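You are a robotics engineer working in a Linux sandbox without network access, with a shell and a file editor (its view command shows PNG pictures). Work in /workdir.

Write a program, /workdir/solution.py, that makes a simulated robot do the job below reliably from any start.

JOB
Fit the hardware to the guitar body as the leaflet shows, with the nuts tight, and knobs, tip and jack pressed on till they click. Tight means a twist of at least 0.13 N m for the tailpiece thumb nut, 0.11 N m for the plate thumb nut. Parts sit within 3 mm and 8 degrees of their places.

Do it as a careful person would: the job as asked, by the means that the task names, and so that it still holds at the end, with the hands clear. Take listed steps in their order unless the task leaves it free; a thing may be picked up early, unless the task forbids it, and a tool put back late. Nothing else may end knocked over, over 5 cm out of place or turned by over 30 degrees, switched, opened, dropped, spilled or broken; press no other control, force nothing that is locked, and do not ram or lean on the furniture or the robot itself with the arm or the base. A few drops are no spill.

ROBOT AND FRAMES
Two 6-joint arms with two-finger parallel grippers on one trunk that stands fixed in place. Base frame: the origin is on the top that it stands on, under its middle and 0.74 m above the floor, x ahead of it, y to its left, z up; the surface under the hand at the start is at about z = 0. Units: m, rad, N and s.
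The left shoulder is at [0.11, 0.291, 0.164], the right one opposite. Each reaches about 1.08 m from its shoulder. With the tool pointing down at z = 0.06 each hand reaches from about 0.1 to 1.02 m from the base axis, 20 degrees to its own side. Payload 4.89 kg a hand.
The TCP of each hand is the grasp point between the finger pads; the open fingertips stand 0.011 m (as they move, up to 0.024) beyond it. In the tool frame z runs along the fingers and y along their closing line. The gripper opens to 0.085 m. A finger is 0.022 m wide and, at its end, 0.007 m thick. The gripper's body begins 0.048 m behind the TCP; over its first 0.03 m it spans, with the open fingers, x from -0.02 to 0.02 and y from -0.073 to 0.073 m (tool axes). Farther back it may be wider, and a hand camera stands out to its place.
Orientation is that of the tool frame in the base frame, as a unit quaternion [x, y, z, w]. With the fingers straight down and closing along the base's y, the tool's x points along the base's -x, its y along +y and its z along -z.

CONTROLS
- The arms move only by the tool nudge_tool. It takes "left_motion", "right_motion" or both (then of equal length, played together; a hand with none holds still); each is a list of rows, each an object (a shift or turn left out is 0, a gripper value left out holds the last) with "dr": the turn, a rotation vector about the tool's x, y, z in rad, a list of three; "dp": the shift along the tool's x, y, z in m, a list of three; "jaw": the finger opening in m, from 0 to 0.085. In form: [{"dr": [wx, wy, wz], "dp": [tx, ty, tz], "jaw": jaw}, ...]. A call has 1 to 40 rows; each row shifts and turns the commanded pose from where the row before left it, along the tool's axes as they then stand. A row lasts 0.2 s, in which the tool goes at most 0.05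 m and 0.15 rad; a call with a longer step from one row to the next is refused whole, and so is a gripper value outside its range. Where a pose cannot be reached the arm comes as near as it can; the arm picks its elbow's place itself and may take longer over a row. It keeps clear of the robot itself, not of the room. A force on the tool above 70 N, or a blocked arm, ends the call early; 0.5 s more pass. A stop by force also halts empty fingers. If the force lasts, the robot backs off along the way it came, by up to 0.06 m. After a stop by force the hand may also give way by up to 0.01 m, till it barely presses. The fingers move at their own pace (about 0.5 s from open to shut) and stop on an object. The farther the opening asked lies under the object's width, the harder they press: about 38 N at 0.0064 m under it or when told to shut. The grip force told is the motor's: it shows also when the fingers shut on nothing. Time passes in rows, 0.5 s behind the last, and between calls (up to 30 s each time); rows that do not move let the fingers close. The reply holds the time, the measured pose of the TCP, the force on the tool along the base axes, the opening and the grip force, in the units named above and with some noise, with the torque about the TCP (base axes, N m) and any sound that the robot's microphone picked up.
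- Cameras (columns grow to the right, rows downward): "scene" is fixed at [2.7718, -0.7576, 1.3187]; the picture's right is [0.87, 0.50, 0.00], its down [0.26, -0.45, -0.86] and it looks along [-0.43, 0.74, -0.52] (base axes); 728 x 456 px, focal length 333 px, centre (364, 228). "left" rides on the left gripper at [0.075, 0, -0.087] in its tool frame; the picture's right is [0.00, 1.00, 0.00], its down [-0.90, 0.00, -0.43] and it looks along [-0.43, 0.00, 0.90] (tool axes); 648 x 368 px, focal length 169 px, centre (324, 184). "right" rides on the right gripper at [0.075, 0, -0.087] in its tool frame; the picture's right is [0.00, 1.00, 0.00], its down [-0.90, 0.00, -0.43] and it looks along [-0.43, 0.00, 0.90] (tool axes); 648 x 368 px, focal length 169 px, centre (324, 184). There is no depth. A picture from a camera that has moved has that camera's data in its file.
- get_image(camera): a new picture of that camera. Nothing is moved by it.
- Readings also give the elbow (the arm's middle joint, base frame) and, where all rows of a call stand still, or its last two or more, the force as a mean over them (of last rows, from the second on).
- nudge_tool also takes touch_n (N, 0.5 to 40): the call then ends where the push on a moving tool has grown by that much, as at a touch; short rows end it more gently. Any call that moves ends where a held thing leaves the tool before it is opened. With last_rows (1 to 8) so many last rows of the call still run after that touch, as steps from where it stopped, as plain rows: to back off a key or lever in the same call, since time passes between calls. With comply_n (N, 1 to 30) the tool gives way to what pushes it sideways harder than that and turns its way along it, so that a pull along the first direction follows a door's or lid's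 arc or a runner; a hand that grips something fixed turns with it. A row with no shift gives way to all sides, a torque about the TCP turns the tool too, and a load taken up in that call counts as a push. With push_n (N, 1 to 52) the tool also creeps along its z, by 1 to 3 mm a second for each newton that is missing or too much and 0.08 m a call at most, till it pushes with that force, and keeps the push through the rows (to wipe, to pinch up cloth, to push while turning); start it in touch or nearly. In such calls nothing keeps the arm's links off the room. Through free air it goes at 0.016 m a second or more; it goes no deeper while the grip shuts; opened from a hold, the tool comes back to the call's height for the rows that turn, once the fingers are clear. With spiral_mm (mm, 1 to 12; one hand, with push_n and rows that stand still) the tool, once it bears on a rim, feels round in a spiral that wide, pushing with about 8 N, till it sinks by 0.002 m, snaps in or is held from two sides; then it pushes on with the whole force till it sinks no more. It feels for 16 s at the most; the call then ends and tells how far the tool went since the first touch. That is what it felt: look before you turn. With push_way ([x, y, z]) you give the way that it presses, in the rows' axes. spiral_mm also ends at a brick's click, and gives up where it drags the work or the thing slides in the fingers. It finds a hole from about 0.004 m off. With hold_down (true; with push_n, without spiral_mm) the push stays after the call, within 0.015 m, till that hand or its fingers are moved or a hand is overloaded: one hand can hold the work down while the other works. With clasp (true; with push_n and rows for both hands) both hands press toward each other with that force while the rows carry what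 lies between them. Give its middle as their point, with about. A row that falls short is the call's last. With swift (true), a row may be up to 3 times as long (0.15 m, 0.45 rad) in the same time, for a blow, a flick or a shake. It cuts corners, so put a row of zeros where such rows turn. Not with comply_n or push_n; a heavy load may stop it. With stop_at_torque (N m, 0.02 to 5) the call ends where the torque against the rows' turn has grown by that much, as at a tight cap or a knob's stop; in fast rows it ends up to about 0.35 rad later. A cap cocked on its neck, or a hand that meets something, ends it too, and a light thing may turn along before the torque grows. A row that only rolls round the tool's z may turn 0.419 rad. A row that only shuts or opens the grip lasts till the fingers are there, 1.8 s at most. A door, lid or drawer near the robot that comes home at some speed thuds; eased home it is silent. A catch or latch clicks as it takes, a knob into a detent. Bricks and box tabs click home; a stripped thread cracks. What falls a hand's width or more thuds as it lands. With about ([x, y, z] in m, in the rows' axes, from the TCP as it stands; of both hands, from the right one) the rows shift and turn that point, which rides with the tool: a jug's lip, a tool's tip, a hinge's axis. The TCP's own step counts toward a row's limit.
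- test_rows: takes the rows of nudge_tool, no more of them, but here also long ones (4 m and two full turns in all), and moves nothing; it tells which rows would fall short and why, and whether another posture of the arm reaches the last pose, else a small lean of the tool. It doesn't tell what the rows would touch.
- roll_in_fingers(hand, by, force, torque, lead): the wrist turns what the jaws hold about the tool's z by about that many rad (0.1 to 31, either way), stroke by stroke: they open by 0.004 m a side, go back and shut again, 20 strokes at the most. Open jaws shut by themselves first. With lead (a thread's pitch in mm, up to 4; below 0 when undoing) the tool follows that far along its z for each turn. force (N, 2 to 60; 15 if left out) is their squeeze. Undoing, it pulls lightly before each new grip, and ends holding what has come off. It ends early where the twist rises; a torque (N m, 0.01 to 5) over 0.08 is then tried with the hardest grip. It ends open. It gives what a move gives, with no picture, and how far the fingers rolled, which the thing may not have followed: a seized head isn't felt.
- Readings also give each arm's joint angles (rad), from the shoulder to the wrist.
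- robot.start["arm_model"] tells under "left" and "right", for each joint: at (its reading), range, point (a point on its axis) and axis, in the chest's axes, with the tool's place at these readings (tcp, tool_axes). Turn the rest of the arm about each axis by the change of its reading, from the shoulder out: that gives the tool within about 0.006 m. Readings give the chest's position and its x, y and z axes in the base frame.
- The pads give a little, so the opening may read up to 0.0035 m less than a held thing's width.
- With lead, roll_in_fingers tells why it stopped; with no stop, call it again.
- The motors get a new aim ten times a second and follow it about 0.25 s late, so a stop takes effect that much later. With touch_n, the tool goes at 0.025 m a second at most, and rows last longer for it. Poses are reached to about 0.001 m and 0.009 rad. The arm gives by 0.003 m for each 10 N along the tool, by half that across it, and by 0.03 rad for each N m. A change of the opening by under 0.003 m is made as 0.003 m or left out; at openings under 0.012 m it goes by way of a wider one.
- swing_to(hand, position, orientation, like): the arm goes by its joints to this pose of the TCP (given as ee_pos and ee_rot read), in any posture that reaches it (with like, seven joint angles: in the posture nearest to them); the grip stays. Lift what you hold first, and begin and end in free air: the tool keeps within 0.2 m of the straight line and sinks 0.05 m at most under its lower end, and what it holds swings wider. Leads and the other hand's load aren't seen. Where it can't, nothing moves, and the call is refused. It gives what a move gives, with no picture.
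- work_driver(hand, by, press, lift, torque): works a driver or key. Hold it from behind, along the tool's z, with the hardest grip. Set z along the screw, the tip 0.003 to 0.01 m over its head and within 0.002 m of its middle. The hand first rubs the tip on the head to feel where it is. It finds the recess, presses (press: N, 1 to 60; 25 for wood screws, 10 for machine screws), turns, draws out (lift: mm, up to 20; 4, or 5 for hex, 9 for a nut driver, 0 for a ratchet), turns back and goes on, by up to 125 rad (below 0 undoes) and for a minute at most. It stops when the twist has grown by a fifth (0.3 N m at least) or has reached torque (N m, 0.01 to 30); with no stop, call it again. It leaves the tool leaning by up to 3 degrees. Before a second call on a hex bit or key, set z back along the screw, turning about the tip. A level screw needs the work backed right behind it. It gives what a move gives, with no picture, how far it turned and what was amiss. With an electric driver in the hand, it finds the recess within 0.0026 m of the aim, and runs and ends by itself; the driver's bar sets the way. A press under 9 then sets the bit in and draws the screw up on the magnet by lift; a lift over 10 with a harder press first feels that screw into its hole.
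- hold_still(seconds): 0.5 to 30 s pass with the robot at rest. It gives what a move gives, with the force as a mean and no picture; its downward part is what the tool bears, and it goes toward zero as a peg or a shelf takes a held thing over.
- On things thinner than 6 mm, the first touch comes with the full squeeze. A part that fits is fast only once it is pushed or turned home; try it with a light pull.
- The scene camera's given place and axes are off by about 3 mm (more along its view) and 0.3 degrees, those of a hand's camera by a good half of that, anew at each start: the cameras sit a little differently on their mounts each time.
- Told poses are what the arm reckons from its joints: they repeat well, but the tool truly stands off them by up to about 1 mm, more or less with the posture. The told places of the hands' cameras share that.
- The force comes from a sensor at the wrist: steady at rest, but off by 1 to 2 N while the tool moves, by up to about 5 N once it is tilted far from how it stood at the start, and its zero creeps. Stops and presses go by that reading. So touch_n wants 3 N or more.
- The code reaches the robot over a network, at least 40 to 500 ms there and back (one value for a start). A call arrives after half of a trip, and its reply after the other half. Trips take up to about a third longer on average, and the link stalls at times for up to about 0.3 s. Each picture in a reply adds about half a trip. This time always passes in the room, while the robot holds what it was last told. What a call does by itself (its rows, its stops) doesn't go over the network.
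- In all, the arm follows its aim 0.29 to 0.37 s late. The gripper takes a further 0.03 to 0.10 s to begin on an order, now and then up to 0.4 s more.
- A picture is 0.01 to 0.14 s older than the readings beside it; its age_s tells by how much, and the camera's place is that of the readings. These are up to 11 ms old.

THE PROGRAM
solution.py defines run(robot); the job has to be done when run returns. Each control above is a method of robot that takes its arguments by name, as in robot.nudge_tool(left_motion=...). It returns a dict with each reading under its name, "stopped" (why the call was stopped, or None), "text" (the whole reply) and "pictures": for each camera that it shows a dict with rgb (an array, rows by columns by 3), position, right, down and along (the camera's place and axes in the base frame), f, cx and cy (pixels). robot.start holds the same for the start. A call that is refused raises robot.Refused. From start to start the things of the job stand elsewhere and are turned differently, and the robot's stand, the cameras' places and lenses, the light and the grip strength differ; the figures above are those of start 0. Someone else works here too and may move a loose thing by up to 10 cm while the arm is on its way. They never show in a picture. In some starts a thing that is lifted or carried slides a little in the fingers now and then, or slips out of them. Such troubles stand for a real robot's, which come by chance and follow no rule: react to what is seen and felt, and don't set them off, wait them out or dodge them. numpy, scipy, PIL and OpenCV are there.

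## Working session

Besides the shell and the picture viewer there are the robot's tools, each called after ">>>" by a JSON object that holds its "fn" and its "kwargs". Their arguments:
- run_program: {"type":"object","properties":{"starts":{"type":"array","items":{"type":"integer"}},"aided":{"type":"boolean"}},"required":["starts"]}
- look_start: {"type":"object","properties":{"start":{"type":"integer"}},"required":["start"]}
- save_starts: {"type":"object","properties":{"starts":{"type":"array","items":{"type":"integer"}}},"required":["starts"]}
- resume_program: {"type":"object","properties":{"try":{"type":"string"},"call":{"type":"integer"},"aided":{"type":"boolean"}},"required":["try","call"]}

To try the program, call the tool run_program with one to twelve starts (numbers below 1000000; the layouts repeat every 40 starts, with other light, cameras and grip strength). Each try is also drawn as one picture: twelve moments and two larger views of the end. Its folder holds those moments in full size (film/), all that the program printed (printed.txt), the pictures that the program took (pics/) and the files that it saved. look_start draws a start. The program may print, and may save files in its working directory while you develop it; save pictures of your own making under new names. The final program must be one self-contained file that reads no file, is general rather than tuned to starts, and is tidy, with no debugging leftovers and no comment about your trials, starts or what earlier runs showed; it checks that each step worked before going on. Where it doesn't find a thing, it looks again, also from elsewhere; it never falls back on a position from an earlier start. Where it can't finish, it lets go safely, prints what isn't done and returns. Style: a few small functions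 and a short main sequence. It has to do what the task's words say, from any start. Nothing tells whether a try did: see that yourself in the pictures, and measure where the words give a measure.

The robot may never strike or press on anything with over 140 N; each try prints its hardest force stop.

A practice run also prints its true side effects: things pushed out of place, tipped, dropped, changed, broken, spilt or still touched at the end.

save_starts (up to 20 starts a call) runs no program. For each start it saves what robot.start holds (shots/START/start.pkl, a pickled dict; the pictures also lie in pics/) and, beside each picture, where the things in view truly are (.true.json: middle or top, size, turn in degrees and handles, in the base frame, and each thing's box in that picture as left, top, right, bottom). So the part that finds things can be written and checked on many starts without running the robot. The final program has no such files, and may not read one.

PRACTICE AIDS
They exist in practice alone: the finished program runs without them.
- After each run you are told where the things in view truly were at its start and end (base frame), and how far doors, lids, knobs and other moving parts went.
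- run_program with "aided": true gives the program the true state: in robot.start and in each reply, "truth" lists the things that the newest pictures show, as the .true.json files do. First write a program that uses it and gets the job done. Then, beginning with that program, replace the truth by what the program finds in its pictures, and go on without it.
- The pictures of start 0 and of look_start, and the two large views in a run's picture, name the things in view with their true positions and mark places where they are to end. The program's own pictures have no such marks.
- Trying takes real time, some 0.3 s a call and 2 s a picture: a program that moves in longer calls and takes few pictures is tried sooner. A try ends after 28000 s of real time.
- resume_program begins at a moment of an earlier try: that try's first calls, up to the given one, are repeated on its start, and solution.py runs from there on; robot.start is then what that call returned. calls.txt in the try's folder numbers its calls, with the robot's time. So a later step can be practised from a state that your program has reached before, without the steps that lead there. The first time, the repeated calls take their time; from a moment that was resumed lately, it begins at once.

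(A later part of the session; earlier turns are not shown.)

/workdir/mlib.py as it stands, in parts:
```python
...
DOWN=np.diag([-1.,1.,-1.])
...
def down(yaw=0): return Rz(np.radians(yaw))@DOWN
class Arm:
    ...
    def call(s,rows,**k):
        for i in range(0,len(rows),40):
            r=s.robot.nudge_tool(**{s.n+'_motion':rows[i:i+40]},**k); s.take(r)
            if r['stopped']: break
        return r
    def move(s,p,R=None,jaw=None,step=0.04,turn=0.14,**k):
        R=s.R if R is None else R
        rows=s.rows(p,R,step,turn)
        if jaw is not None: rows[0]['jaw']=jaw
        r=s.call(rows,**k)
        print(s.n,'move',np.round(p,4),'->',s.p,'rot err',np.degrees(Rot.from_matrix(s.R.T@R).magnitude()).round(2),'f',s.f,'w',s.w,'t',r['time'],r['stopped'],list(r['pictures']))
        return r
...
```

>>> {"fn": "run_program", "kwargs": {"starts": [0]}}

```text
start 0: the program ran to its end; ended at 42 s after 34 calls; force stops 0; side effects: none; picture: runs/008_start0/film.png
truly, at the start (base frame, m): bare guitar body middle [0.562, 0.27, 0.034], turned 90.0 degrees; cream pickup middle [0.733, -0.029, 0.023], turned 180.0 degrees; pickup ring middle [0.535, -0.037, 0.013], turned 179.0 degrees; black pickup middle [0.623, -0.038, 0.023], turned 179.0 degrees; pickup ring middle [0.449, -0.035, 0.013], turned 179.0 degrees; guitar bridge middle [0.718, -0.131, 0.016], turned -102.0 degrees; tailpiece middle [0.529, -0.118, 0.016], turned -84.0 degrees; control plate middle [0.57, 0.558, 0.024], turned -180.0 degrees; tailpiece thumb nut middle [0.704, 0.591, 0.015], turned 14.0 degrees; tailpiece thumb nut middle [0.725, 0.633, 0.015], turned 3.0 degrees; barrel jack middle [0.444, 0.713, 0.02], turned 175.0 degrees; plate thumb nut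 middle [0.597, 0.622, 0.014], turned 90.0 degrees; plate thumb nut middle [0.563, 0.696, 0.014], turned -145.0 degrees; guitar knob middle [0.558, 0.607, 0.018], turned 62.0 degrees; guitar knob middle [0.641, 0.64, 0.018], turned 74.0 degrees; guitar knob middle [0.496, 0.634, 0.018], turned -9.0 degrees
truly, at the end (base frame, m): bare guitar body middle [0.562, 0.27, 0.034], turned 90.0 degrees; cream pickup middle [0.733, -0.029, 0.023], turned 180.0 degrees; pickup ring middle [0.535, -0.037, 0.013], turned 179.0 degrees; black pickup middle [0.623, -0.038, 0.023], turned 179.0 degrees; pickup ring middle [0.449, -0.035, 0.013], turned 179.0 degrees; guitar bridge middle [0.718, -0.131, 0.016], turned -102.0 degrees; tailpiece middle [0.529, -0.118, 0.016], turned -84.0 degrees; control plate middle [0.57, 0.558, 0.024], turned -180.0 degrees; bridge collar middle [0.689, 0.65, 0.013], turned -84.0 degrees; bridge collar middle [0.723, 0.697, 0.013], turned -172.0 degrees; tailpiece thumb nut middle [0.704, 0.591, 0.015], turned 14.0 degrees; tailpiece thumb nut middle [0.725, 0.633, 0.015], turned 3.0 degrees; plate thumb nut middle [0.597, 0.622, 0.014], turned 90.0 degrees; guitar knob middle [0.558, 0.607, 0.018], turned 62.0 degrees; guitar knob middle [0.641, 0.64, 0.018], turned 74.0 degrees; green band t-shirt middle [0.411, -0.344, 0.046], its own corners (two of the hem, then the upper outer ends) [[0.313, -0.301, 0.002], [0.345, -0.32, 0.001], [0.315, -0.384, 0.03], [0.315, -0.369, 0.004]], the middle of its top edge [0.47, -0.365, 0.079], 13% lying open
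a [0.601  0.3297 0.1009] [0.   0.11 0.  ] 7.0 5.4
zero [0.601  0.3299 0.101 ] [0. 0. 0.] 8.0 6.3
zero [0.601  0.3299 0.1009] [0. 0. 0.] 9.1 7.0
zero [0.601  0.3299 0.1009] [0. 0. 0.] 10.1 7.8
zero [0.601  0.3299 0.1009] [0. 0. 0.] 11.1 8.5
hold [0.601  0.3299 0.1009] [0. 0. 0.] 12.9 9.6
time: 12.9
left_ee_pos: [0.601, 0.3299, 0.1009]
left_ee_rot: [0.0, 1.0, 0.0, 0.0]
left_contact_force: [-0.5, 0.0, -0.3]
left_mean force: [-0.52, 0.08, -0.17]
left_torque: [0.01, -0.07, 0.02]
left_width: 0.0853
left_grip_force: 0.0
left_joint angles: [-0.082, 0.272, 0.0, 1.925, 2.199, 1.571, -0.082]
left_elbow: [0.175, 0.4218, 0.5729]
right_ee_pos: [0.4502, -0.3496, 0.3002]
right_ee_rot: [0.0, 1.0, 0.0, 0.0]
right_contact_force: [-0.4, -0.2, 0.4]
right_mean force: [-0.3, -0.09, 0.09]
right_torque: [0.03, -0.03, 0.02]
right_width: 0.0853
right_grip_force: 0.1
right_joint angles: [-0.166, -0.281, 0.0, 1.929, 1.648, 1.571, -0.166]
right_elbow: [-0.055, -0.3941, 0.572]
chest position: [-0.0, -0.0002, 0.1639]
chest axes: [[1.0, 0.0, 0.0], [0.0, 1.0, 0.0], [0.0, 0.0, 1.0]]
x-0.3 [0.601  0.3299 0.1009] [0. 0. 0.] 13.9 10.5
x-0.3 [0.6003 0.3294 0.1008] [0. 0. 0.] 14.9 11.2
x-0.3 [0.6003 0.3294 0.1008] [0. 0. 0.] 16.0 11.9
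x-0.3 [0.6003 0.3294 0.1008] [0. 0. 0.] 17.0 12.7
y+0.3 [0.5996 0.3302 0.1009] [0. 0. 0.] 18.2 13.5
y+0.3 [0.5996 0.3302 0.1009] [0. 0. 0.] 19.5 14.6
y+0.3 [0.5996 0.3302 0.1009] [0. 0. 0.] 20.7 15.5
y+0.3 [0.5996 0.3301 0.1009] [0. 0. 0.] 21.9 16.4
r-0.17 [0.5996 0.3301 0.1009] [0. 0. 0.] 23.2 17.3
r-0.17 [0.5991 0.331  0.1009] [ 0.    0.   -0.46] 24.4 18.1
r-0.17 [0.5991 0.331  0.1009] [ 0.    0.   -0.46] 25.6 19.1
r-0.17 [0.5991 0.331  0.1009] [ 0.    0.   -0.46] 26.9 19.9
z-2 [0.5994 0.3312 0.0988] [ 0.    0.   -0.46] 28.1 20.7
z-2 [0.5992 0.331  0.0967] [ 0.    0.   -0.46] 29.3 21.6
z-2 [0.5992 0.3308 0.0947] [ 0.    0.   -0.46] 30.6 22.5
z-2 [0.5993 0.3309 0.0927] [ 0.    0.   -0.46] 31.8 23.6
z+2 [0.5994 0.3309 0.0949] [ 0.    0.   -0.46] 32.8 24.5
z+2 [0.5992 0.3308 0.0969] [ 0.    0.   -0.46] 33.9 25.3
z+2 [0.6001 0.3315 0.0988] [ 0.    0.   -0.46] 34.9 26.1
z+2 [0.6    0.3313 0.1008] [ 0.    0.   -0.46] 35.9 27.0
loop [0.5998 0.3303 0.101 ] [ 0.    0.   -0.46] 37.6 28.5
zero [0.5998 0.3308 0.1007] [ 0.    0.   -0.46] 38.6 29.4
loop [0.5998 0.3307 0.101 ] [ 0.    0.   -0.46] 40.2 30.7
zero [0.5998 0.3307 0.101 ] [ 0.    0.   -0.46] 41.3 31.6
shot [0.5998 0.3307 0.101 ] [ 0.    0.   -0.46] 41.3 32.5
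shot [0.5998 0.3307 0.101 ] [ 0.    0.   -0.46] 41.3 33.1
```

```bash
cd /workdir; cat $(ls -d runs/* | tail -1)/printed.txt
```

```text
right move [ 0.45 -0.35  0.3 ] -> [ 0.4501 -0.3497  0.3   ] rot err 0.23 f [-0.4 -0.1  0. ] w 0.0853 t 2.8 None []
left move [0.55 0.35 0.36] -> [0.5498 0.35   0.3593] rot err 0.11 f [ 0.2  0.1 -0.3] w 0.0853 t 4.8 None []
left move [0.6  0.33 0.1 ] -> [0.601  0.3297 0.1009] rot err 0.11 f [-0.2  0.2 -0.4] w 0.0853 t 7.0 None []
a [0.601  0.3297 0.1009] [0.   0.11 0.  ] 7.0 5.4
zero [0.601  0.3299 0.101 ] [0. 0. 0.] 8.0 6.3
zero [0.601  0.3299 0.1009] [0. 0. 0.] 9.1 7.0
zero [0.601  0.3299 0.1009] [0. 0. 0.] 10.1 7.8
zero [0.601  0.3299 0.1009] [0. 0. 0.] 11.1 8.5
hold [0.601  0.3299 0.1009] [0. 0. 0.] 12.9 9.6
time: 12.9
left_ee_pos: [0.601, 0.3299, 0.1009]
left_ee_rot: [0.0, 1.0, 0.0, 0.0]
left_contact_force: [-0.5, 0.0, -0.3]
left_mean force: [-0.52, 0.08, -0.17]
left_torque: [0.01, -0.07, 0.02]
left_width: 0.0853
left_grip_force: 0.0
left_joint angles: [-0.082, 0.272, 0.0, 1.925, 2.199, 1.571, -0.082]
left_elbow: [0.175, 0.4218, 0.5729]
right_ee_pos: [0.4502, -0.3496, 0.3002]
right_ee_rot: [0.0, 1.0, 0.0, 0.0]
right_contact_force: [-0.4, -0.2, 0.4]
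right_mean force: [-0.3, -0.09, 0.09]
right_torque: [0.03, -0.03, 0.02]
right_width: 0.0853
right_grip_force: 0.1
right_joint angles: [-0.166, -0.281, 0.0, 1.929, 1.648, 1.571, -0.166]
right_elbow: [-0.055, -0.3941, 0.572]
chest position: [-0.0, -0.0002, 0.1639]
chest axes: [[1.0, 0.0, 0.0], [0.0, 1.0, 0.0], [0.0, 0.0, 1.0]]
x-0.3 [0.601  0.3299 0.1009] [0. 0. 0.] 13.9 10.5
x-0.3 [0.6003 0.3294 0.1008] [0. 0. 0.] 14.9 11.2
x-0.3 [0.6003 0.3294 0.1008] [0. 0. 0.] 16.0 11.9
x-0.3 [0.6003 0.3294 0.1008] [0. 0. 0.] 17.0 12.7
y+0.3 [0.5996 0.3302 0.1009] [0. 0. 0.] 18.2 13.5
y+0.3 [0.5996 0.3302 0.1009] [0. 0. 0.] 19.5 14.6
y+0.3 [0.5996 0.3302 0.1009] [0. 0. 0.] 20.7 15.5
y+0.3 [0.5996 0.3301 0.1009] [0. 0. 0.] 21.9 16.4
r-0.17 [0.5996 0.3301 0.1009] [0. 0. 0.] 23.2 17.3
r-0.17 [0.5991 0.331  0.1009] [ 0.    0.   -0.46] 24.4 18.1
r-0.17 [0.5991 0.331  0.1009] [ 0.    0.   -0.46] 25.6 19.1
r-0.17 [0.5991 0.331  0.1009] [ 0.    0.   -0.46] 26.9 19.9
z-2 [0.5994 0.3312 0.0988] [ 0.    0.   -0.46] 28.1 20.7
z-2 [0.5992 0.331  0.0967] [ 0.    0.   -0.46] 29.3 21.6
z-2 [0.5992 0.3308 0.0947] [ 0.    0.   -0.46] 30.6 22.5
z-2 [0.5993 0.3309 0.0927] [ 0.    0.   -0.46] 31.8 23.6
z+2 [0.5994 0.3309 0.0949] [ 0.    0.   -0.46] 32.8 24.5
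z+2 [0.5992 0.3308 0.0969] [ 0.    0.   -0.46] 33.9 25.3
z+2 [0.6001 0.3315 0.0988] [ 0.    0.   -0.46] 34.9 26.1
z+2 [0.6    0.3313 0.1008] [ 0.    0.   -0.46] 35.9 27.0
loop [0.5998 0.3303 0.101 ] [ 0.    0.   -0.46] 37.6 28.5
zero [0.5998 0.3308 0.1007] [ 0.    0.   -0.46] 38.6 29.4
loop [0.5998 0.3307 0.101 ] [ 0.    0.   -0.46] 40.2 30.7
zero [0.5998 0.3307 0.101 ] [ 0.    0.   -0.46] 41.3 31.6
shot [0.5998 0.3307 0.101 ] [ 0.    0.   -0.46] 41.3 32.5
shot [0.5998 0.3307 0.101 ] [ 0.    0.   -0.46] 41.3 33.1
```

```bash
cd /workdir; cat > solution.py <<'E'
import sys; sys.path.insert(0,'/workdir')
from mlib import *
def run(robot):
    L=Arm(robot,'left'); R=Arm(robot,'right')
    R.move([0.45,-0.35,0.3],down(0))
    cp,cR=L.p.copy(),DOWN.copy()
    def go(pts,tag):
        nonlocal cp,cR
        rows=[]
        for p,Q in pts:
            rows+=L.rows(p,Q,0.05,0.14,cp,cR); cp,cR=np.array(p,float),Q
        L.call(rows)
        print(tag,np.round((L.p-cp)*1e3,1),np.round(np.degrees(Rot.from_matrix(L.R@cR.T).as_rotvec()),2))
    go([([0.55,0.35,0.36],DOWN),([0.6,0.33,0.12],DOWN)],'a')
    rng=np.random.default_rng(0)
    for last in (0.002,0.004,0.01,0.03):
        for i in range(5):
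            p=np.array([0.6,0.33,0.11])+rng.uniform(-0.01,0.01,3)*[1,1,0]; Q=down(rng.uniform(-3,3))
            go([(p+[0,0,last],Q),(p,Q)],last)
    for last in (0.004,0.02):
        for i in range(5):
            p=np.array([0.6,0.33,0.11])+rng.uniform(-0.01,0.01,3)*[1,1,0]; Q=down(rng.uniform(-3,3))
            go([(p+[0,0,last],Q),(p,Q),(p,Q),(p,Q)],('rest',last))
    for i in range(3):
        p=np.array([0.6,0.33,0.11])+rng.uniform(-0.01,0.01,3)*[1,1,0]; Q=down(rng.uniform(-3,3))
        go([(p+[0,0,0.02],Q)],'hover')
        for k in range(5): go([(cp-[0,0,0.002],Q),(cp-[0,0,0.004],Q)],'  desc')
E
```

```text
(no output)
```

>>> {"fn": "run_program", "kwargs": {"starts": [0]}}

```text
start 0: the program ran to its end; ended at 68 s after 50 calls; force stops 0; side effects: none; picture: runs/009_start0/film.png
truly, at the start (base frame, m): bare guitar body middle [0.562, 0.27, 0.034], turned 90.0 degrees; cream pickup middle [0.733, -0.029, 0.023], turned 180.0 degrees; pickup ring middle [0.535, -0.037, 0.013], turned 179.0 degrees; black pickup middle [0.623, -0.038, 0.023], turned 179.0 degrees; pickup ring middle [0.449, -0.035, 0.013], turned 179.0 degrees; guitar bridge middle [0.718, -0.131, 0.016], turned -102.0 degrees; tailpiece middle [0.529, -0.118, 0.016], turned -84.0 degrees; control plate middle [0.57, 0.558, 0.024], turned -180.0 degrees; tailpiece thumb nut middle [0.704, 0.591, 0.015], turned 14.0 degrees; tailpiece thumb nut middle [0.725, 0.633, 0.015], turned 3.0 degrees; barrel jack middle [0.444, 0.713, 0.02], turned 175.0 degrees; plate thumb nut middle [0.597, 0.622, 0.014], turned 90.0 degrees; plate thumb nut middle [0.563, 0.696, 0.014], turned -145.0 degrees; guitar knob middle [0.558, 0.607, 0.018], turned 62.0 degrees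; guitar knob middle [0.641, 0.64, 0.018], turned 74.0 degrees; guitar knob middle [0.496, 0.634, 0.018], turned -9.0 degrees
truly, at the end (base frame, m): bare guitar body middle [0.562, 0.27, 0.034], turned 90.0 degrees; cream pickup middle [0.733, -0.029, 0.023], turned 180.0 degrees; pickup ring middle [0.535, -0.037, 0.013], turned 179.0 degrees; black pickup middle [0.623, -0.038, 0.023], turned 179.0 degrees; pickup ring middle [0.449, -0.035, 0.013], turned 179.0 degrees; guitar bridge middle [0.718, -0.131, 0.016], turned -102.0 degrees; tailpiece middle [0.529, -0.118, 0.016], turned -84.0 degrees; control plate middle [0.57, 0.558, 0.024], turned -180.0 degrees; barrel jack middle [0.444, 0.713, 0.02], turned 175.0 degrees; plate thumb nut middle [0.563, 0.696, 0.014], turned -145.0 degrees; guitar knob middle [0.558, 0.607, 0.018], turned 62.0 degrees; guitar knob middle [0.496, 0.634, 0.018], turned -9.0 degrees; green band t-shirt middle [0.411, -0.344, 0.046], its own corners (two of the hem, then the upper outer ends) [[0.313, -0.301, 0.002], [0.345, -0.32, 0.001], [0.315, -0.384, 0.03], [0.315, -0.369, 0.004]], the middle of its top edge [0.47, -0.365, 0.079], 13% lying open; brown parts board middle [0.57, 0.62, 0.005], turned 90.0 degrees; brown mailer front wall middle [0.536, 0.17, -0.178], turned to 0.0 degrees (shut 90.0, open 0.0); guitar leaflet middle [0.242, 0.193, 0.133], turned 89.0 degrees
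truly, parts that move: brown mailer front wall turns from 90 (shut) to 0 (open) degrees: 0 at the start, 0 to 0 on the way, 0 at the end
right move [ 0.45 -0.35  0.3 ] -> [ 0.4502 -0.35    0.3005] rot err 0.23 f [-0.6 -0.3  0. ] w 0.0853 t 2.8 None []
a [ 0.1 -0.7 -0.3] [0.   0.11 0.  ]
0.002 [-0.1 -0.5 -0.3] [0.   0.   0.04]
0.002 [ 0.1 -0.3 -0.1] [-0.11 -0.   -0.  ]
0.002 [ 0.  -0.2 -0.1] [-0.11  0.    0.  ]
0.002 [0.2 0.1 0.2] [ 0.  0. -0.]
0.002 [0.4 0.3 0.1] [-0.11  0.    0.01]
0.004 [-0.1 -0.1 -0.1] [ 0.   0.  -0.2]
0.004 [-0.   0.2  0.2] [-0.11 -0.   -0.14]
0.004 [0.2 0.5 0.2] [-0.11  0.   -0.14]
0.004 [0.3 0.4 0.1] [-0.11  0.   -0.12]
0.004 [-0.   0.5 -0.1] [-0.11  0.12  0.05]
0.01 [ 0.6 -0.  -0.4] [-0.11  0.12  0.17]
0.01 [ 0.4 -0.   0.2] [-0.12  0.11  0.18]
0.01 [ 0.1 -0.1  0.6] [-0.11  0.   -0.27]
0.01 [-0.  -0.4 -0.2] [ 0.    0.   -0.19]
0.01 [-0.2 -0.   0.6] [-0.11  0.   -0.06]
0.03 [-0.1  0.4 -0.1] [-0.12  0.11 -0.02]
0.03 [ 0.3 -0.2  0.1] [-0.11 -0.   -0.02]
0.03 [-0.   0.1  0.3] [-0.11 -0.    0.07]
0.03 [0.1 0.3 0.4] [-0.11  0.    0.1 ]
0.03 [ 0.4 -0.2  0.4] [-0.11  0.   -0.1 ]
('rest', 0.004) [0.2 0.7 0.1] [-0.11 -0.    0.12]
('rest', 0.004) [ 0.4 -0.1 -0.5] [-0.11 -0.   -0.3 ]
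('rest', 0.004) [ 0.  -0.1 -0.3] [-0.11 -0.   -0.06]
('rest', 0.004) [ 0.4 -0.1  0. ] [-0.11 -0.    0.01]
('rest', 0.004) [ 0.1 -0.5  0. ] [-0.11 -0.   -0.1 ]
('rest', 0.02) [-0.1  0.5  0.1] [-0.11 -0.   -0.02]
('rest', 0.02) [ 0.2 -0.2 -0.1] [-0.11 -0.   -0.07]
('rest', 0.02) [0.4 0.3 0.3] [-0.11  0.12  0.19]
('rest', 0.02) [0.5 0.1 0.3] [-0.11 -0.    0.04]
('rest', 0.02) [ 0.5  0.3 -0.1] [-0.11  0.   -0.04]
hover [-0.1  0.1 -0.5] [-0.23 -0.   -0.03]
  desc [ 0.2 -0.1  0.3] [-0.11  0.11 -0.03]
  desc [ 0.2 -0.   0.4] [-0.11 -0.   -0.03]
  desc [ 0.2 -0.1  0.1] [-0.11 -0.   -0.03]
  desc [0.3 0.1 0.1] [-0.11  0.11 -0.03]
  desc [ 0.1 -0.2  0. ] [-0.11 -0.   -0.03]
hover [0.3 0.5 0.6] [-0.11  0.   -0.07]
  desc [0.3 0.4 0.2] [-0.11  0.12 -0.07]
  desc [0.1 0.3 0.4] [-0.11  0.12 -0.07]
  desc [0.3 0.3 0.2] [-0.11  0.12 -0.07]
  desc [0.5 0.5 0. ] [-0.11  0.12 -0.07]
  desc [0.3 0.6 0.1] [-0.11  0.12 -0.07]
hover [0.2 0.2 0. ] [-0.11 -0.    0.02]
  desc [0.3 0.2 0.3] [-0.11  0.11  0.02]
  desc [0.4 0.3 0.2] [-0.11  0.11  0.02]
  desc [0.3 0.3 0.5] [-0.11  0.11  0.02]
  desc [0.3 0.4 0.3] [-0.11  0.11  0.02]
  desc [0.3 0.1 0.1] [-0.11  0.11  0.02]
```

```bash
cd /workdir
cat > mlib.py <<'E'
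import numpy as np, time, pickle
from scipy.spatial.transform import Rotation as Rot
DOWN=np.diag([-1.,1.,-1.])
def Rz(a): return Rot.from_rotvec([0,0,a]).as_matrix()
def Ry(a): return Rot.from_rotvec([0,a,0]).as_matrix()
def Rx(a): return Rot.from_rotvec([a,0,0]).as_matrix()
def down(yaw=0): return Rz(np.radians(yaw))@DOWN
class Arm:
    def __init__(s,robot,name):
        s.robot=robot; s.n=name; s.take(robot.start); s.shots=[]; s.sync(); s.verbose=True
    def sync(s): s.cp,s.cR=s.p.copy(),s.R.copy()
    def take(s,r):
        s.r=r; s.p=np.array(r[s.n+'_ee_pos']); s.R=Rot.from_quat(r[s.n+'_ee_rot']).as_matrix()
        s.f=np.array(r[s.n+'_contact_force']); s.w=r[s.n+'_width']; s.q=r[s.n+'_joint angles']; s.tq=np.array(r[s.n+'_torque'])
    def rows(s,p,R,step=0.045,turn=0.14,n=1):
        p0,R0=s.cp,s.cR
        p=np.array(p,float)
        rv=Rot.from_matrix(R0.T@R).as_rotvec()
        if np.linalg.norm(rv[:2])<0.02*abs(rv[2]): turn=max(turn,0.14)
        n=int(max(n,np.ceil(np.linalg.norm(p-p0)/step),np.ceil(np.linalg.norm(rv)/turn)))
        out=[]; Rc=R0
        for i in range(n):
            out.append({'dp':(Rc.T@(p-p0)/n).tolist(),'dr':(rv/n).tolist()})
            Rc=Rc@Rot.from_rotvec(rv/n).as_matrix()
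        s.cp,s.cR=p,R
        return out
    def call(s,rows,**k):
        for i in range(0,len(rows),40):
            r=s.robot.nudge_tool(**{s.n+'_motion':rows[i:i+40]},**k); s.take(r)
            if r['stopped']: s.sync(); break
        if k: s.sync()
        return r
    def say(s,tag=''):
        r=s.r
        extra=[l for l in r['text'].split('\n') if not any(l.startswith(k) for k in ('time','left_','right_','chest','left joints','right joints'))]
        print(tag,s.n[0],s.p,np.round(np.degrees(Rot.from_matrix(s.R@DOWN.T).as_rotvec()),1),'f',s.f,'tq',s.tq,'w',s.w,'g',r[s.n+'_grip_force'],'t',r['time'],r['stopped'] or '',extra or '')
    def move(s,p,R=None,jaw=None,step=0.045,turn=0.14,**k):
        R=s.cR if R is None else R
        rows=s.rows(p,R,step,turn)
        if jaw is not None: rows[0]['jaw']=jaw
        r=s.call(rows,**k)
        if s.verbose: s.say('move')
        return r
    def jaw(s,w):
        s.call([{'jaw':w}])
        if s.verbose: s.say('jaw')
    def shot(s,name=None):
        r=s.robot.get_image(camera=s.n); s.last=r
        d=dict(r['pictures'][s.n]); d['p']=s.p; d['R']=s.R; d['w']=s.w; d['q']=s.q; d['truth']=r.get('truth'); d['name']=name; d['hand']=s.n
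        s.shots.append(d)
        return d
def both(L,pl,Rl,R,pr,Rr):
    a=L.rows(pl,Rl); b=R.rows(pr,Rr)
    n=max(len(a),len(b)); a+=[{}]*(n-len(a)); b+=[{}]*(n-len(b))
    r=L.robot.nudge_tool(left_motion=a,right_motion=b); L.take(r); R.take(r)
    if r['stopped'] or 'short' in r['text']: L.say('both'); R.say('both')
E
cat > solution.py <<'E'
import sys; sys.path.insert(0,'/workdir')
from mlib import *
def run(robot):
    L=Arm(robot,'left'); R=Arm(robot,'right'); L.verbose=R.verbose=False
    both(L,[L.p[0],L.p[1],0.36],DOWN,R,[0.6,-0.3,0.33],DOWN)
    both(L,[0.52,0.8,0.36],DOWN,R,[0.6,-0.3,0.3],DOWN)
    xs=[0.51,0.63,0.75,0.86]
    lp=[(x,y) for k,y in enumerate((0.78,0.62,0.46,0.30,0.14)) for x in xs[::1-2*(k%2)]]
    rp=[(x,y) for k,y in enumerate((-0.02,-0.18)) for x in xs[::1-2*(k%2)]]
    for i,(x,y) in enumerate(lp):
        pr=[*rp[i],0.15] if i<len(rp) else [0.5,-0.45,0.36]
        both(L,[x,y,0.15],DOWN,R,pr,DOWN); L.shot('survey')
        if i<len(rp): R.shot('survey')
    pickle.dump(L.shots+R.shots,open('shots.pkl','wb'))
E
```

```text
(no output)
```

>>> {"fn": "run_program", "kwargs": {"starts": [1,5,10,25], "aided": true}}

```text
start 1: the program ran to its end; ended at 45 s after 50 calls; force stops 0; side effects: none; picture: runs/010_start1/film.png
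truly, at the start (base frame, m): bare guitar body middle [0.602, 0.179, 0.034], turned 91.0 degrees; cream pickup middle [0.72, -0.282, 0.021], turned 166.0 degrees; pickup ring middle [0.583, -0.143, 0.013], turned -179.0 degrees; black pickup middle [0.67, -0.121, 0.023], turned 20.0 degrees; pickup ring middle [0.497, -0.145, 0.013], turned -179.0 degrees; guitar bridge middle [0.785, -0.26, 0.016], turned 19.0 degrees; tailpiece middle [0.529, -0.218, 0.016], turned 91.0 degrees; control plate middle [0.62, 0.458, 0.024], turned 180.0 degrees; tailpiece thumb nut middle [0.766, 0.481, 0.015], turned 28.0 degrees; tailpiece thumb nut middle [0.7, 0.58, 0.015], turned 90.0 degrees; guitar knob middle [0.594, 0.522, 0.018], turned 90.0 degrees; guitar knob middle [0.598, 0.564, 0.018], turned -168.0 degrees; guitar knob middle [0.541, 0.522, 0.018], turned 90.0 degrees; green parts board middle [0.62, -0.178, 0.005], turned 91.0 degrees; pink jack plug middle [0.25, 0.546, 0.016], turned 178.0 degrees; blue jack plug middle [0.29, 0.546, 0.016], turned 1.0 degrees
truly, at the end (base frame, m): bare guitar body middle [0.602, 0.179, 0.034], turned 91.0 degrees; cream pickup middle [0.72, -0.282, 0.021], turned 166.0 degrees; pickup ring middle [0.583, -0.143, 0.013], turned -179.0 degrees; black pickup middle [0.67, -0.121, 0.023], turned 20.0 degrees; pickup ring middle [0.497, -0.145, 0.013], turned -179.0 degrees; guitar bridge middle [0.785, -0.26, 0.016], turned 19.0 degrees; tailpiece middle [0.529, -0.218, 0.016], turned 91.0 degrees; control plate middle [0.62, 0.458, 0.024], turned 180.0 degrees; bridge collar middle [0.763, 0.545, 0.013], turned -134.0 degrees; tailpiece thumb nut middle [0.766, 0.481, 0.015], turned 28.0 degrees; plate thumb nut middle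 [0.706, 0.527, 0.014], turned -41.0 degrees; green band t-shirt middle [0.461, -0.444, 0.046], its own corners (two of the hem, then the upper outer ends) [[0.363, -0.401, 0.002], [0.395, -0.42, 0.001], [0.365, -0.484, 0.03], [0.365, -0.469, 0.004]], the middle of its top edge [0.52, -0.465, 0.079], 13% lying open; green parts board middle [0.62, -0.178, 0.005], turned 91.0 degrees; brown mailer front wall middle [0.586, 0.07, -0.178], turned to 0.0 degrees (shut 90.0, open 0.0)
truly, parts that move: brown mailer left front ear turns from 90 (shut) to 0 (open) degrees: -0 at the start, -0 to -0 on the way, -0 at the end; brown mailer front wall turns from 90 (shut) to 0 (open) degrees: 0 at the start, 0 to 0 on the way, 0 at the end; brown mailer right inner wall turns from 90 (shut) to 0 (open) degrees: 0 at the start, 0 to 0 on the way, 0 at the end

start 5: the program ran to its end; ended at 43 s after 50 calls; force stops 0; side effects: none; picture: runs/010_start5/film.png
truly, at the start (base frame, m): bare guitar body middle [0.568, 0.32, 0.034], turned 90.0 degrees; cream pickup middle [0.71, 0.044, 0.023], turned -100.0 degrees; pickup ring middle [0.546, 0.021, 0.013], turned 26.0 degrees; black pickup middle [0.622, 0.011, 0.023], turned 180.0 degrees; pickup ring middle [0.408, 0.021, 0.013], turned 11.0 degrees; guitar bridge middle [0.743, -0.137, 0.007], turned -59.0 degrees; tailpiece middle [0.407, -0.097, 0.016], turned -147.0 degrees; control plate middle [0.57, 0.608, 0.024], turned 180.0 degrees; bridge collar middle [0.64, 0.681, 0.013], turned 158.0 degrees; bridge collar middle [0.724, 0.748, 0.013], turned -162.0 degrees; tailpiece thumb nut middle [0.587, 0.706, 0.015], turned 165.0 degrees; tailpiece thumb nut middle [0.696, 0.608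, 0.015], turned 52.0 degrees; barrel jack middle [0.612, 0.822, 0.009], turned -54.0 degrees; plate thumb nut middle [0.597, 0.672, 0.014], turned 90.0 degrees; plate thumb nut middle [0.526, 0.679, 0.014], turned 62.0 degrees; guitar knob middle [0.668, 0.745, 0.018], turned 94.0 degrees
truly, at the end (base frame, m): bare guitar body middle [0.584, 0.319, 0.034], turned 88.0 degrees; cream pickup middle [0.723, 0.038, 0.023], turned -100.0 degrees; pickup ring middle [0.559, 0.017, 0.013], turned 26.0 degrees; black pickup middle [0.635, 0.006, 0.023], turned 179.0 degrees; pickup ring middle [0.44, 0.015, 0.013], turned -10.0 degrees; guitar bridge middle [0.745, -0.138, 0.007], turned -57.0 degrees; tailpiece middle [0.419, -0.1, 0.016], turned -148.0 degrees; control plate middle [0.57, 0.608, 0.024], turned 180.0 degrees; green parts board middle [0.583, -0.03, 0.005], turned 89.0 degrees; green band t-shirt middle [0.411, -0.294, 0.046], its own corners (two of the hem, then the upper outer ends) [[0.313, -0.251, 0.002], [0.345, -0.27, 0.001], [0.315, -0.334, 0.03], [0.315, -0.319, 0.004]], the middle of its top edge [0.47, -0.315, 0.079], 13% lying open
both l [0.7765 0.7803 0.1563] [ 0.1 -0.1 -0.2] f [-0.2  0.4 -0.3] tq [-0.05 -0.04 -0.01] w 0.0852 g 0.0 t 12.8 stopped in row 3 (left hand): the arm was blocked (upper arm on something outside); the commanded pose is now the measured one ['the left upper arm leant on something, up to 75 N', 'hardest press of base, trunk or arm so far: 73 N', 'stops so far: 1', 'stopped in row 3 (left hand): the arm was blocked (upper arm on something outside); the commanded pose is now the measured one']
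both r [ 0.7825 -0.0191  0.1511] [ 0.1 -0.1  0. ] f [-0.1  0.6  0.2] tq [-0.09  0.02 -0.02] w 0.0852 g 0.1 t 12.8 stopped in row 3 (left hand): the arm was blocked (upper arm on something outside); the commanded pose is now the measured one ['the left upper arm leant on something, up to 75 N', 'hardest press of base, trunk or arm so far: 73 N', 'stops so far: 1', 'stopped in row 3 (left hand): the arm was blocked (upper arm on something outside); the commanded pose is now the measured one']

start 10: the program ran to its end; ended at 40 s after 50 calls; force stops 0; side effects: none; picture: runs/010_start10/film.png
truly, at the start (base frame, m): bare guitar body middle [0.628, 0.227, 0.034], turned 91.0 degrees; cream pickup middle [0.445, -0.222, 0.02], turned -180.0 degrees; pickup ring middle [0.584, -0.089, 0.013], turned -180.0 degrees; black pickup middle [0.672, -0.089, 0.023], turned -180.0 degrees; pickup ring middle [0.498, -0.089, 0.013], turned -180.0 degrees; guitar bridge middle [0.726, -0.155, 0.016], turned -93.0 degrees; tailpiece middle [0.55, -0.188, 0.016], turned 90.0 degrees; control plate middle [0.62, 0.508, 0.024], turned -180.0 degrees; tailpiece thumb nut middle [0.7, 0.572, 0.015], turned 90.0 degrees; tailpiece thumb nut middle [0.7, 0.63, 0.015], turned 90.0 degrees; barrel jack middle [0.557, 0.678, 0.009], turned 168.0 degrees; guitar knob middle [0.603, 0.562, 0.018], turned -142.0 degrees; guitar knob middle [0.594, 0.63, 0.018], turned 90.0 degrees; guitar knob middle [0.541, 0.572, 0.018], turned 90.0 degrees; green parts board middle [0.62, -0.125, 0.005], turned 90.0 degrees; green band t-shirt middle [0.461, -0.394, 0.046], its own corners (two of the hem, then the upper outer ends) [[0.363, -0.351, 0.002], [0.395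, -0.37, 0.001], [0.365, -0.434, 0.03], [0.365, -0.419, 0.004]], the middle of its top edge [0.52, -0.415, 0.079], 13% lying open
truly, at the end (base frame, m): bare guitar body middle [0.629, 0.227, 0.034], turned 91.0 degrees; cream pickup middle [0.445, -0.222, 0.02], turned -180.0 degrees; pickup ring middle [0.584, -0.089, 0.013], turned -180.0 degrees; black pickup middle [0.672, -0.089, 0.023], turned -180.0 degrees; pickup ring middle [0.498, -0.089, 0.013], turned -180.0 degrees; guitar bridge middle [0.726, -0.155, 0.016], turned -93.0 degrees; tailpiece middle [0.55, -0.188, 0.016], turned 90.0 degrees; control plate middle [0.62, 0.508, 0.024], turned -180.0 degrees; bridge collar middle [0.772, 0.559, 0.013], turned 121.0 degrees; green band t-shirt middle [0.461, -0.394, 0.046], its own corners (two of the hem, then the upper outer ends) [[0.363, -0.351, 0.002], [0.395, -0.37, 0.001], [0.365, -0.434, 0.03], [0.365, -0.419, 0.004]], the middle of its top edge [0.52, -0.415, 0.079], 13% lying open; green parts board middle [0.62, -0.125, 0.005], turned 90.0 degrees; guitar leaflet middle [0.364, 0.211, 0.133], turned 90.0 degrees
both l [0.8078 0.7805 0.1543] [0.1 0.1 0. ] f [-0.1 -0.4 -0.3] tq [ 0.04 -0.02  0.  ] w 0.0853 g 0.1 t 11.9 stopped in row 3 (left hand): the arm was blocked (upper arm on something outside); the commanded pose is now the measured one ['the left upper arm leant on something, up to 71 N', 'hardest press of base, trunk or arm so far: 68 N', 'stops so far: 1', 'stopped in row 3 (left hand): the arm was blocked (upper arm on something outside); the commanded pose is now the measured one']
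both r [ 0.8104 -0.021   0.1504] [ 0.   0.1 -0.1] f [ 0.7  0.1 -0.4] tq [-0.02  0.1  -0.01] w 0.0853 g 0.0 t 11.9 stopped in row 3 (left hand): the arm was blocked (upper arm on something outside); the commanded pose is now the measured one ['the left upper arm leant on something, up to 71 N', 'hardest press of base, trunk or arm so far: 68 N', 'stops so far: 1', 'stopped in row 3 (left hand): the arm was blocked (upper arm on something outside); the commanded pose is now the measured one']

start 25: the program ran to its end; ended at 50 s after 50 calls; force stops 0; side effects: none; picture: runs/010_start25/film.png
truly, at the start (base frame, m): bare guitar body middle [0.571, 0.326, 0.034], turned 92.0 degrees; cream pickup middle [0.739, -0.068, 0.022], turned 36.0 degrees; pickup ring middle [0.534, -0.008, 0.013], turned 179.0 degrees; black pickup middle [0.622, -0.009, 0.023], turned 179.0 degrees; pickup ring middle [0.393, 0.006, 0.011], turned -101.0 degrees; guitar bridge middle [0.4, -0.125, 0.016], turned 86.0 degrees; tailpiece middle [0.411, -0.079, 0.016], turned 86.0 degrees; control plate middle [0.57, 0.608, 0.024], turned 180.0 degrees; tailpiece thumb nut middle [0.635, 0.665, 0.015], turned 178.0 degrees; barrel jack middle [0.723, 0.602, 0.02], turned -150.0 degrees; guitar knob middle [0.669, 0.673, 0.018], turned -163.0 degrees; guitar knob middle [0.491, 0.672, 0.018], turned 90.0 degrees; switch tip middle [0.496, 0.706, 0.015], turned -108.0 degrees; guitar leaflet middle [0.267, 0.319, 0.133], turned 91.0 degrees; orange jack plug middle [0.348, 0.696, 0.016], turned 1.0 degrees; orange jack plug middle [0.314, 0.696, 0.016], turned 0.0 degrees
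truly, at the end (base frame, m): bare guitar body middle [0.585, 0.327, 0.034], turned 89.0 degrees; cream pickup middle [0.739, -0.068, 0.022], turned 36.0 degrees; pickup ring middle [0.534, -0.008, 0.013], turned 179.0 degrees; black pickup middle [0.622, -0.009, 0.023], turned 179.0 degrees; pickup ring middle [0.393, 0.006, 0.011], turned -101.0 degrees; guitar bridge middle [0.4, -0.125, 0.016], turned 86.0 degrees; tailpiece middle [0.411, -0.079, 0.016], turned 86.0 degrees; control plate middle [0.57, 0.608, 0.024], turned 180.0 degrees; green parts board middle [0.569, -0.044, 0.005], turned 89.0 degrees; green band t-shirt middle [0.411, -0.294, 0.046], its own corners (two of the hem, then the upper outer ends) [[0.313, -0.251, 0.002], [0.345, -0.27, 0.001], [0.315, -0.334, 0.03], [0.315, -0.319, 0.004]], the middle of its top edge [0.47, -0.315, 0.079], 13% lying open; brown mailer left front ear middle [0.535, 0.092, -0.178], turned to -0.0 degrees (shut 90.0, open 0.0); brown mailer front wall middle [0.536, 0.22, -0.178], turned to 0.0 degrees (shut 90.0, open 0.0)
truly, parts that move: brown mailer left front ear turns from 90 (shut) to 0 (open) degrees: -0 at the start, -0 to -0 on the way, -0 at the end; brown mailer front wall turns from 90 (shut) to 0 (open) degrees: 0 at the start, 0 to 0 on the way, 0 at the end; brown mailer right outer wall turns from 90 (shut) to 0 (open) degrees: 0 at the start, 0 to 0 on the way, 0 at the end; brown mailer left outer wall turns from 90 (shut) to 0 (open) degrees: 0 at the start, 0 to 0 on the way, 0 at the end
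both l [0.776  0.7804 0.1566] [ 0.1 -0.2  0. ] f [ 0.4  0.2 -0.2] tq [-0.02  0.04  0.  ] w 0.0851 g 0.0 t 13.1 stopped in row 3 (left hand): the arm was blocked (upper arm on something outside); the commanded pose is now the measured one ['the left upper arm leant on something, up to 73 N', 'hardest press of base, trunk or arm so far: 71 N', 'stops so far: 1', 'stopped in row 3 (left hand): the arm was blocked (upper arm on something outside); the commanded pose is now the measured one']
both r [ 0.7783 -0.0197  0.1498] [0. 0. 0.] f [ 0.4 -0.5 -2.4] tq [ 0.07  0.03 -0.01] w 0.0851 g 0.1 t 13.1 stopped in row 3 (left hand): the arm was blocked (upper arm on something outside); the commanded pose is now the measured one ['the left upper arm leant on something, up to 73 N', 'hardest press of base, trunk or arm so far: 71 N', 'stops so far: 1', 'stopped in row 3 (left hand): the arm was blocked (upper arm on something outside); the commanded pose is now the measured one']
```

```bash
df -h /workdir; du -sh /workdir/runs/*
```

```text
Filesystem      Size  Used Avail Use% Mounted on
/dev/vda        252G  1.8G   80G   3% /
1.2M	/workdir/runs/002_start1
8.0M	/workdir/runs/004_start0
15M	/workdir/runs/005_start0
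20M	/workdir/runs/006_start0
30M	/workdir/runs/007_start0
7.9M	/workdir/runs/008_start0
7.3M	/workdir/runs/009_start0
36M	/workdir/runs/010_start1
35M	/workdir/runs/010_start10
36M	/workdir/runs/010_start25
36M	/workdir/runs/010_start5
```

```bash
cd /workdir; python3 - <<'E'
import pickle,numpy as np,cv2
for st in (1,5,10,25):
    s=pickle.load(open(f'runs/010_start{st}/shots.pkl','rb'))
    print(st)
    for i,c in enumerate(s[:20]): print('  ',i,c['p'],c['q'][:2],[(t['name'][:6],t['centre'],t['yaw'],t['tilt']) for t in c['truth'] if t['name'] in('bare guitar body','guitar leaflet')]) if i in(0,1,2,3,4,11,12,19) else 0
import glob
fs=sorted(glob.glob('runs/010_start10/film/*.png'))
ims=[cv2.imread(f) for f in fs]; print(ims[0].shape)
E
```

```text
1
   0 [0.51   0.7806 0.1508] [-0.909, 0.269] [('bare g', [0.602, 0.179, 0.034], 91.0, 0)]
   1 [0.6305 0.7803 0.1505] [-0.764, 0.485] [('bare g', [0.602, 0.179, 0.034], 91.0, 0)]
   2 [0.7494 0.7809 0.15  ] [-0.656, 0.733] [('bare g', [0.602, 0.179, 0.034], 91.0, 0)]
   3 [0.8603 0.7807 0.1508] [-0.578, 1.089] [('bare g', [0.602, 0.179, 0.034], 91.0, 0)]
   4 [0.8594 0.6206 0.1501] [-0.41, 0.866] [('bare g', [0.602, 0.179, 0.034], 91.0, 0)]
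   11 [0.8597 0.46   0.1497] [-0.218, 0.796] [('bare g', [0.602, 0.179, 0.034], 91.0, 0)]
   12 [0.8592 0.2998 0.1491] [-0.016, 0.819] [('bare g', [0.602, 0.179, 0.034], 91.0, 0)]
   19 [0.8596 0.1409 0.1496] [0.178, 0.949] [('bare g', [0.602, 0.179, 0.034], 91.0, 0)]
5
   0 [0.5099 0.7794 0.1502] [-0.909, 0.269] [('bare g', [0.568, 0.32, 0.034], 90.0, 0)]
   1 [0.6304 0.7797 0.1504] [-0.763, 0.485] [('bare g', [0.568, 0.32, 0.034], 90.0, 0)]
   2 [0.7498 0.7793 0.1517] [-0.653, 0.733] [('bare g', [0.579, 0.32, 0.034], 88.0, 0)]
   3 [0.7765 0.7803 0.1563] [-0.634, 0.796] [('bare g', [0.583, 0.319, 0.034], 88.0, 0)]
   4 [0.7758 0.6214 0.155 ] [-0.456, 0.641] [('bare g', [0.584, 0.319, 0.034], 88.0, 0)]
   11 [0.7752 0.4602 0.1555] [-0.244, 0.576] [('bare g', [0.584, 0.319, 0.034], 88.0, 0)]
   12 [0.7749 0.3003 0.1555] [-0.017, 0.595] [('bare g', [0.584, 0.319, 0.034], 88.0, 0), ('guitar', [0.325, 0.263, 0.133], 90.0, 0)]
   19 [0.7746 0.1405 0.1554] [0.199, 0.702] [('bare g', [0.584, 0.319, 0.034], 88.0, 0)]
10
   0 [0.5099 0.78   0.1502] [-0.908, 0.269] [('bare g', [0.628, 0.227, 0.034], 91.0, 0)]
   1 [0.6304 0.7795 0.1499] [-0.761, 0.485] [('bare g', [0.628, 0.227, 0.034], 91.0, 0)]
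   2 [0.7505 0.7796 0.1493] [-0.653, 0.735] [('bare g', [0.628, 0.227, 0.034], 91.0, 0)]
   3 [0.8078 0.7805 0.1543] [-0.611, 0.885] [('bare g', [0.629, 0.227, 0.034], 91.0, 0)]
   4 [0.8076 0.6199 0.1538] [-0.435, 0.717] [('bare g', [0.629, 0.227, 0.034], 91.0, 0)]
   11 [0.8077 0.4602 0.1521] [-0.232, 0.658] [('bare g', [0.629, 0.227, 0.034], 91.0, 0)]
   12 [0.8079 0.2997 0.1522] [-0.016, 0.679] [('bare g', [0.629, 0.227, 0.034], 91.0, 0)]
   19 [0.8085 0.1403 0.1504] [0.19, 0.792] [('bare g', [0.629, 0.227, 0.034], 91.0, 0), ('guitar', [0.364, 0.211, 0.133], 90.0, 0)]
25
   0 [0.5102 0.7802 0.1497] [-0.909, 0.271] [('bare g', [0.571, 0.326, 0.034], 92.0, 0)]
   1 [0.6294 0.7806 0.1502] [-0.764, 0.483] [('bare g', [0.571, 0.326, 0.034], 92.0, 0)]
   2 [0.7501 0.7796 0.1512] [-0.653, 0.733] [('bare g', [0.58, 0.327, 0.034], 90.0, 0)]
   3 [0.776  0.7804 0.1566] [-0.635, 0.792] [('bare g', [0.582, 0.327, 0.034], 90.0, 0)]
   4 [0.7763 0.6207 0.1557] [-0.454, 0.641] [('bare g', [0.585, 0.327, 0.034], 89.0, 0)]
   11 [0.7753 0.4601 0.1555] [-0.243, 0.576] [('bare g', [0.585, 0.327, 0.034], 89.0, 0)]
   12 [0.7762 0.3006 0.1552] [-0.019, 0.597] [('bare g', [0.585, 0.327, 0.034], 89.0, 0), ('guitar', [0.331, 0.326, 0.133], 94.0, 0)]
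   19 [0.7758 0.1397 0.1554] [0.199, 0.705] [('bare g', [0.585, 0.327, 0.034], 89.0, 0)]
(400, 640, 3)
```

View /workdir/runs/010_start10/film.png

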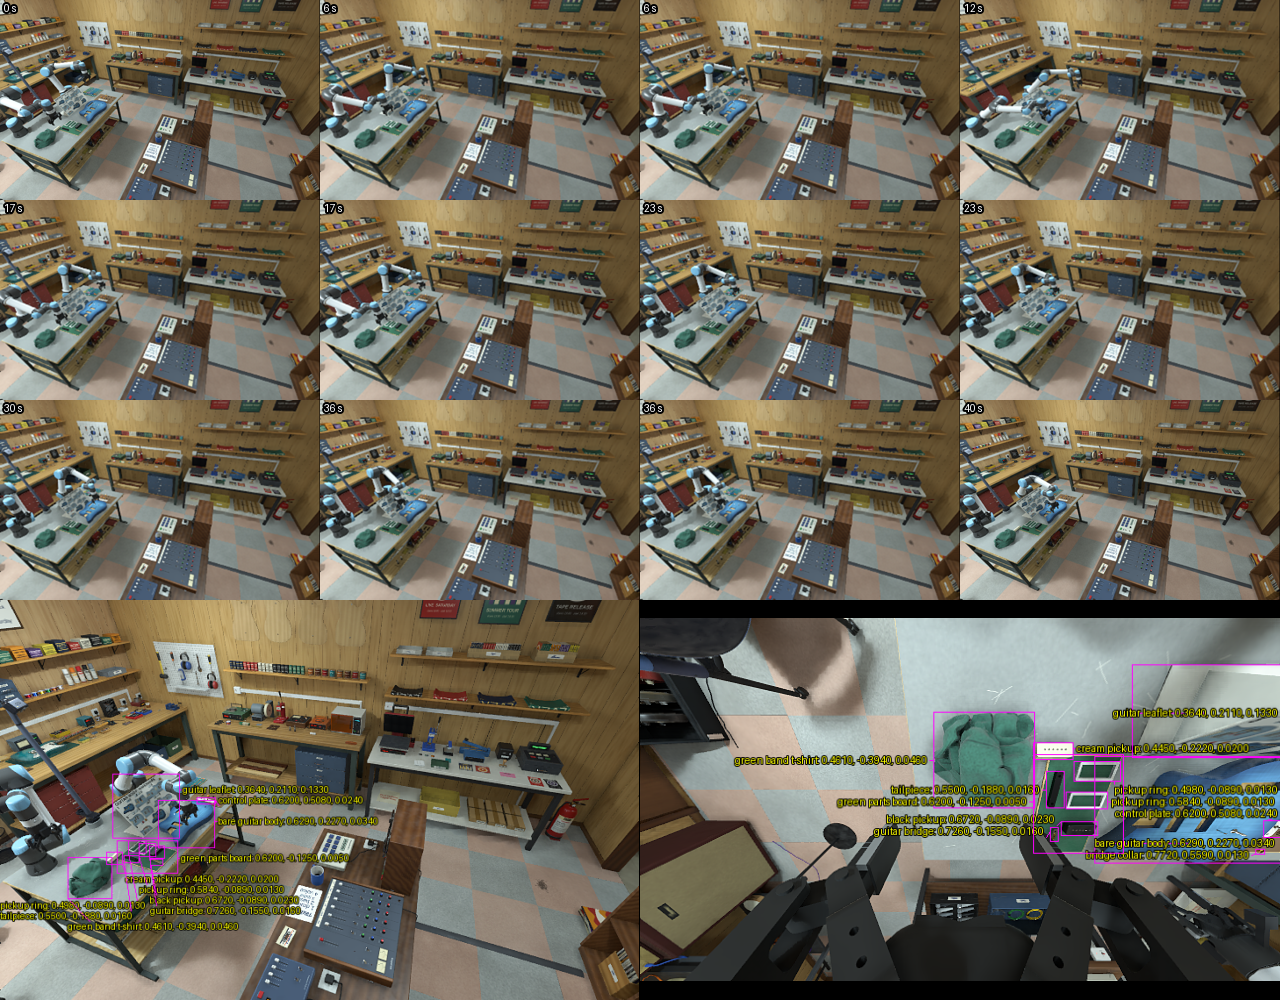

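```bash
cd /workdir
cat > solution.py <<'E'
import sys; sys.path.insert(0,'/workdir')
from mlib import *
def run(robot):
    L=Arm(robot,'left'); R=Arm(robot,'right')
    both(L,[L.p[0],L.p[1],0.38],DOWN,R,[0.42,-0.5,0.36],DOWN)
    L.move([0.42,0.3,0.40],DOWN); L.shot('a')
    L.move([0.40,0.1,0.40],DOWN); c=L.shot('a')
    L.move([0.28,0.05,0.36],down(90)); L.shot('b'); print(L.q)
    Q=Ry(np.radians(-29.5))@down(90)
    top=np.array([0.184,0.06,0.263])
    L.move(top-0.04*Q[:,2],Q); L.shot('c'); print(L.q)
    L.move(top+0.015*Q[:,2],Q,touch_n=5); L.shot('d')
    L.jaw(0.0); L.shot('e')
    for i in range(5):
        L.move(L.cp+[0,0,0.003]); L.take(robot.hold_still(seconds=0.5)); L.say('up')
    L.shot('f')
    L.move(L.cp+[0,-0.19,0],step=0.02); L.shot('g'); print(L.q)
    L.move(L.cp+[0,0,-0.015],step=0.005)
    L.jaw(0.06)
    L.move(L.cp-0.06*Q[:,2]); L.shot('h')
    L.move([0.42,0.0,0.40],DOWN); L.shot('i')
    for c in L.shots: print(c['name'],[(t['centre'],t['yaw'],t['tilt']) for t in c['truth'] if t['name']=='guitar leaflet'])
    pickle.dump(L.shots+R.shots,open('shots.pkl','wb'))
E
```

```text
(no output)
```

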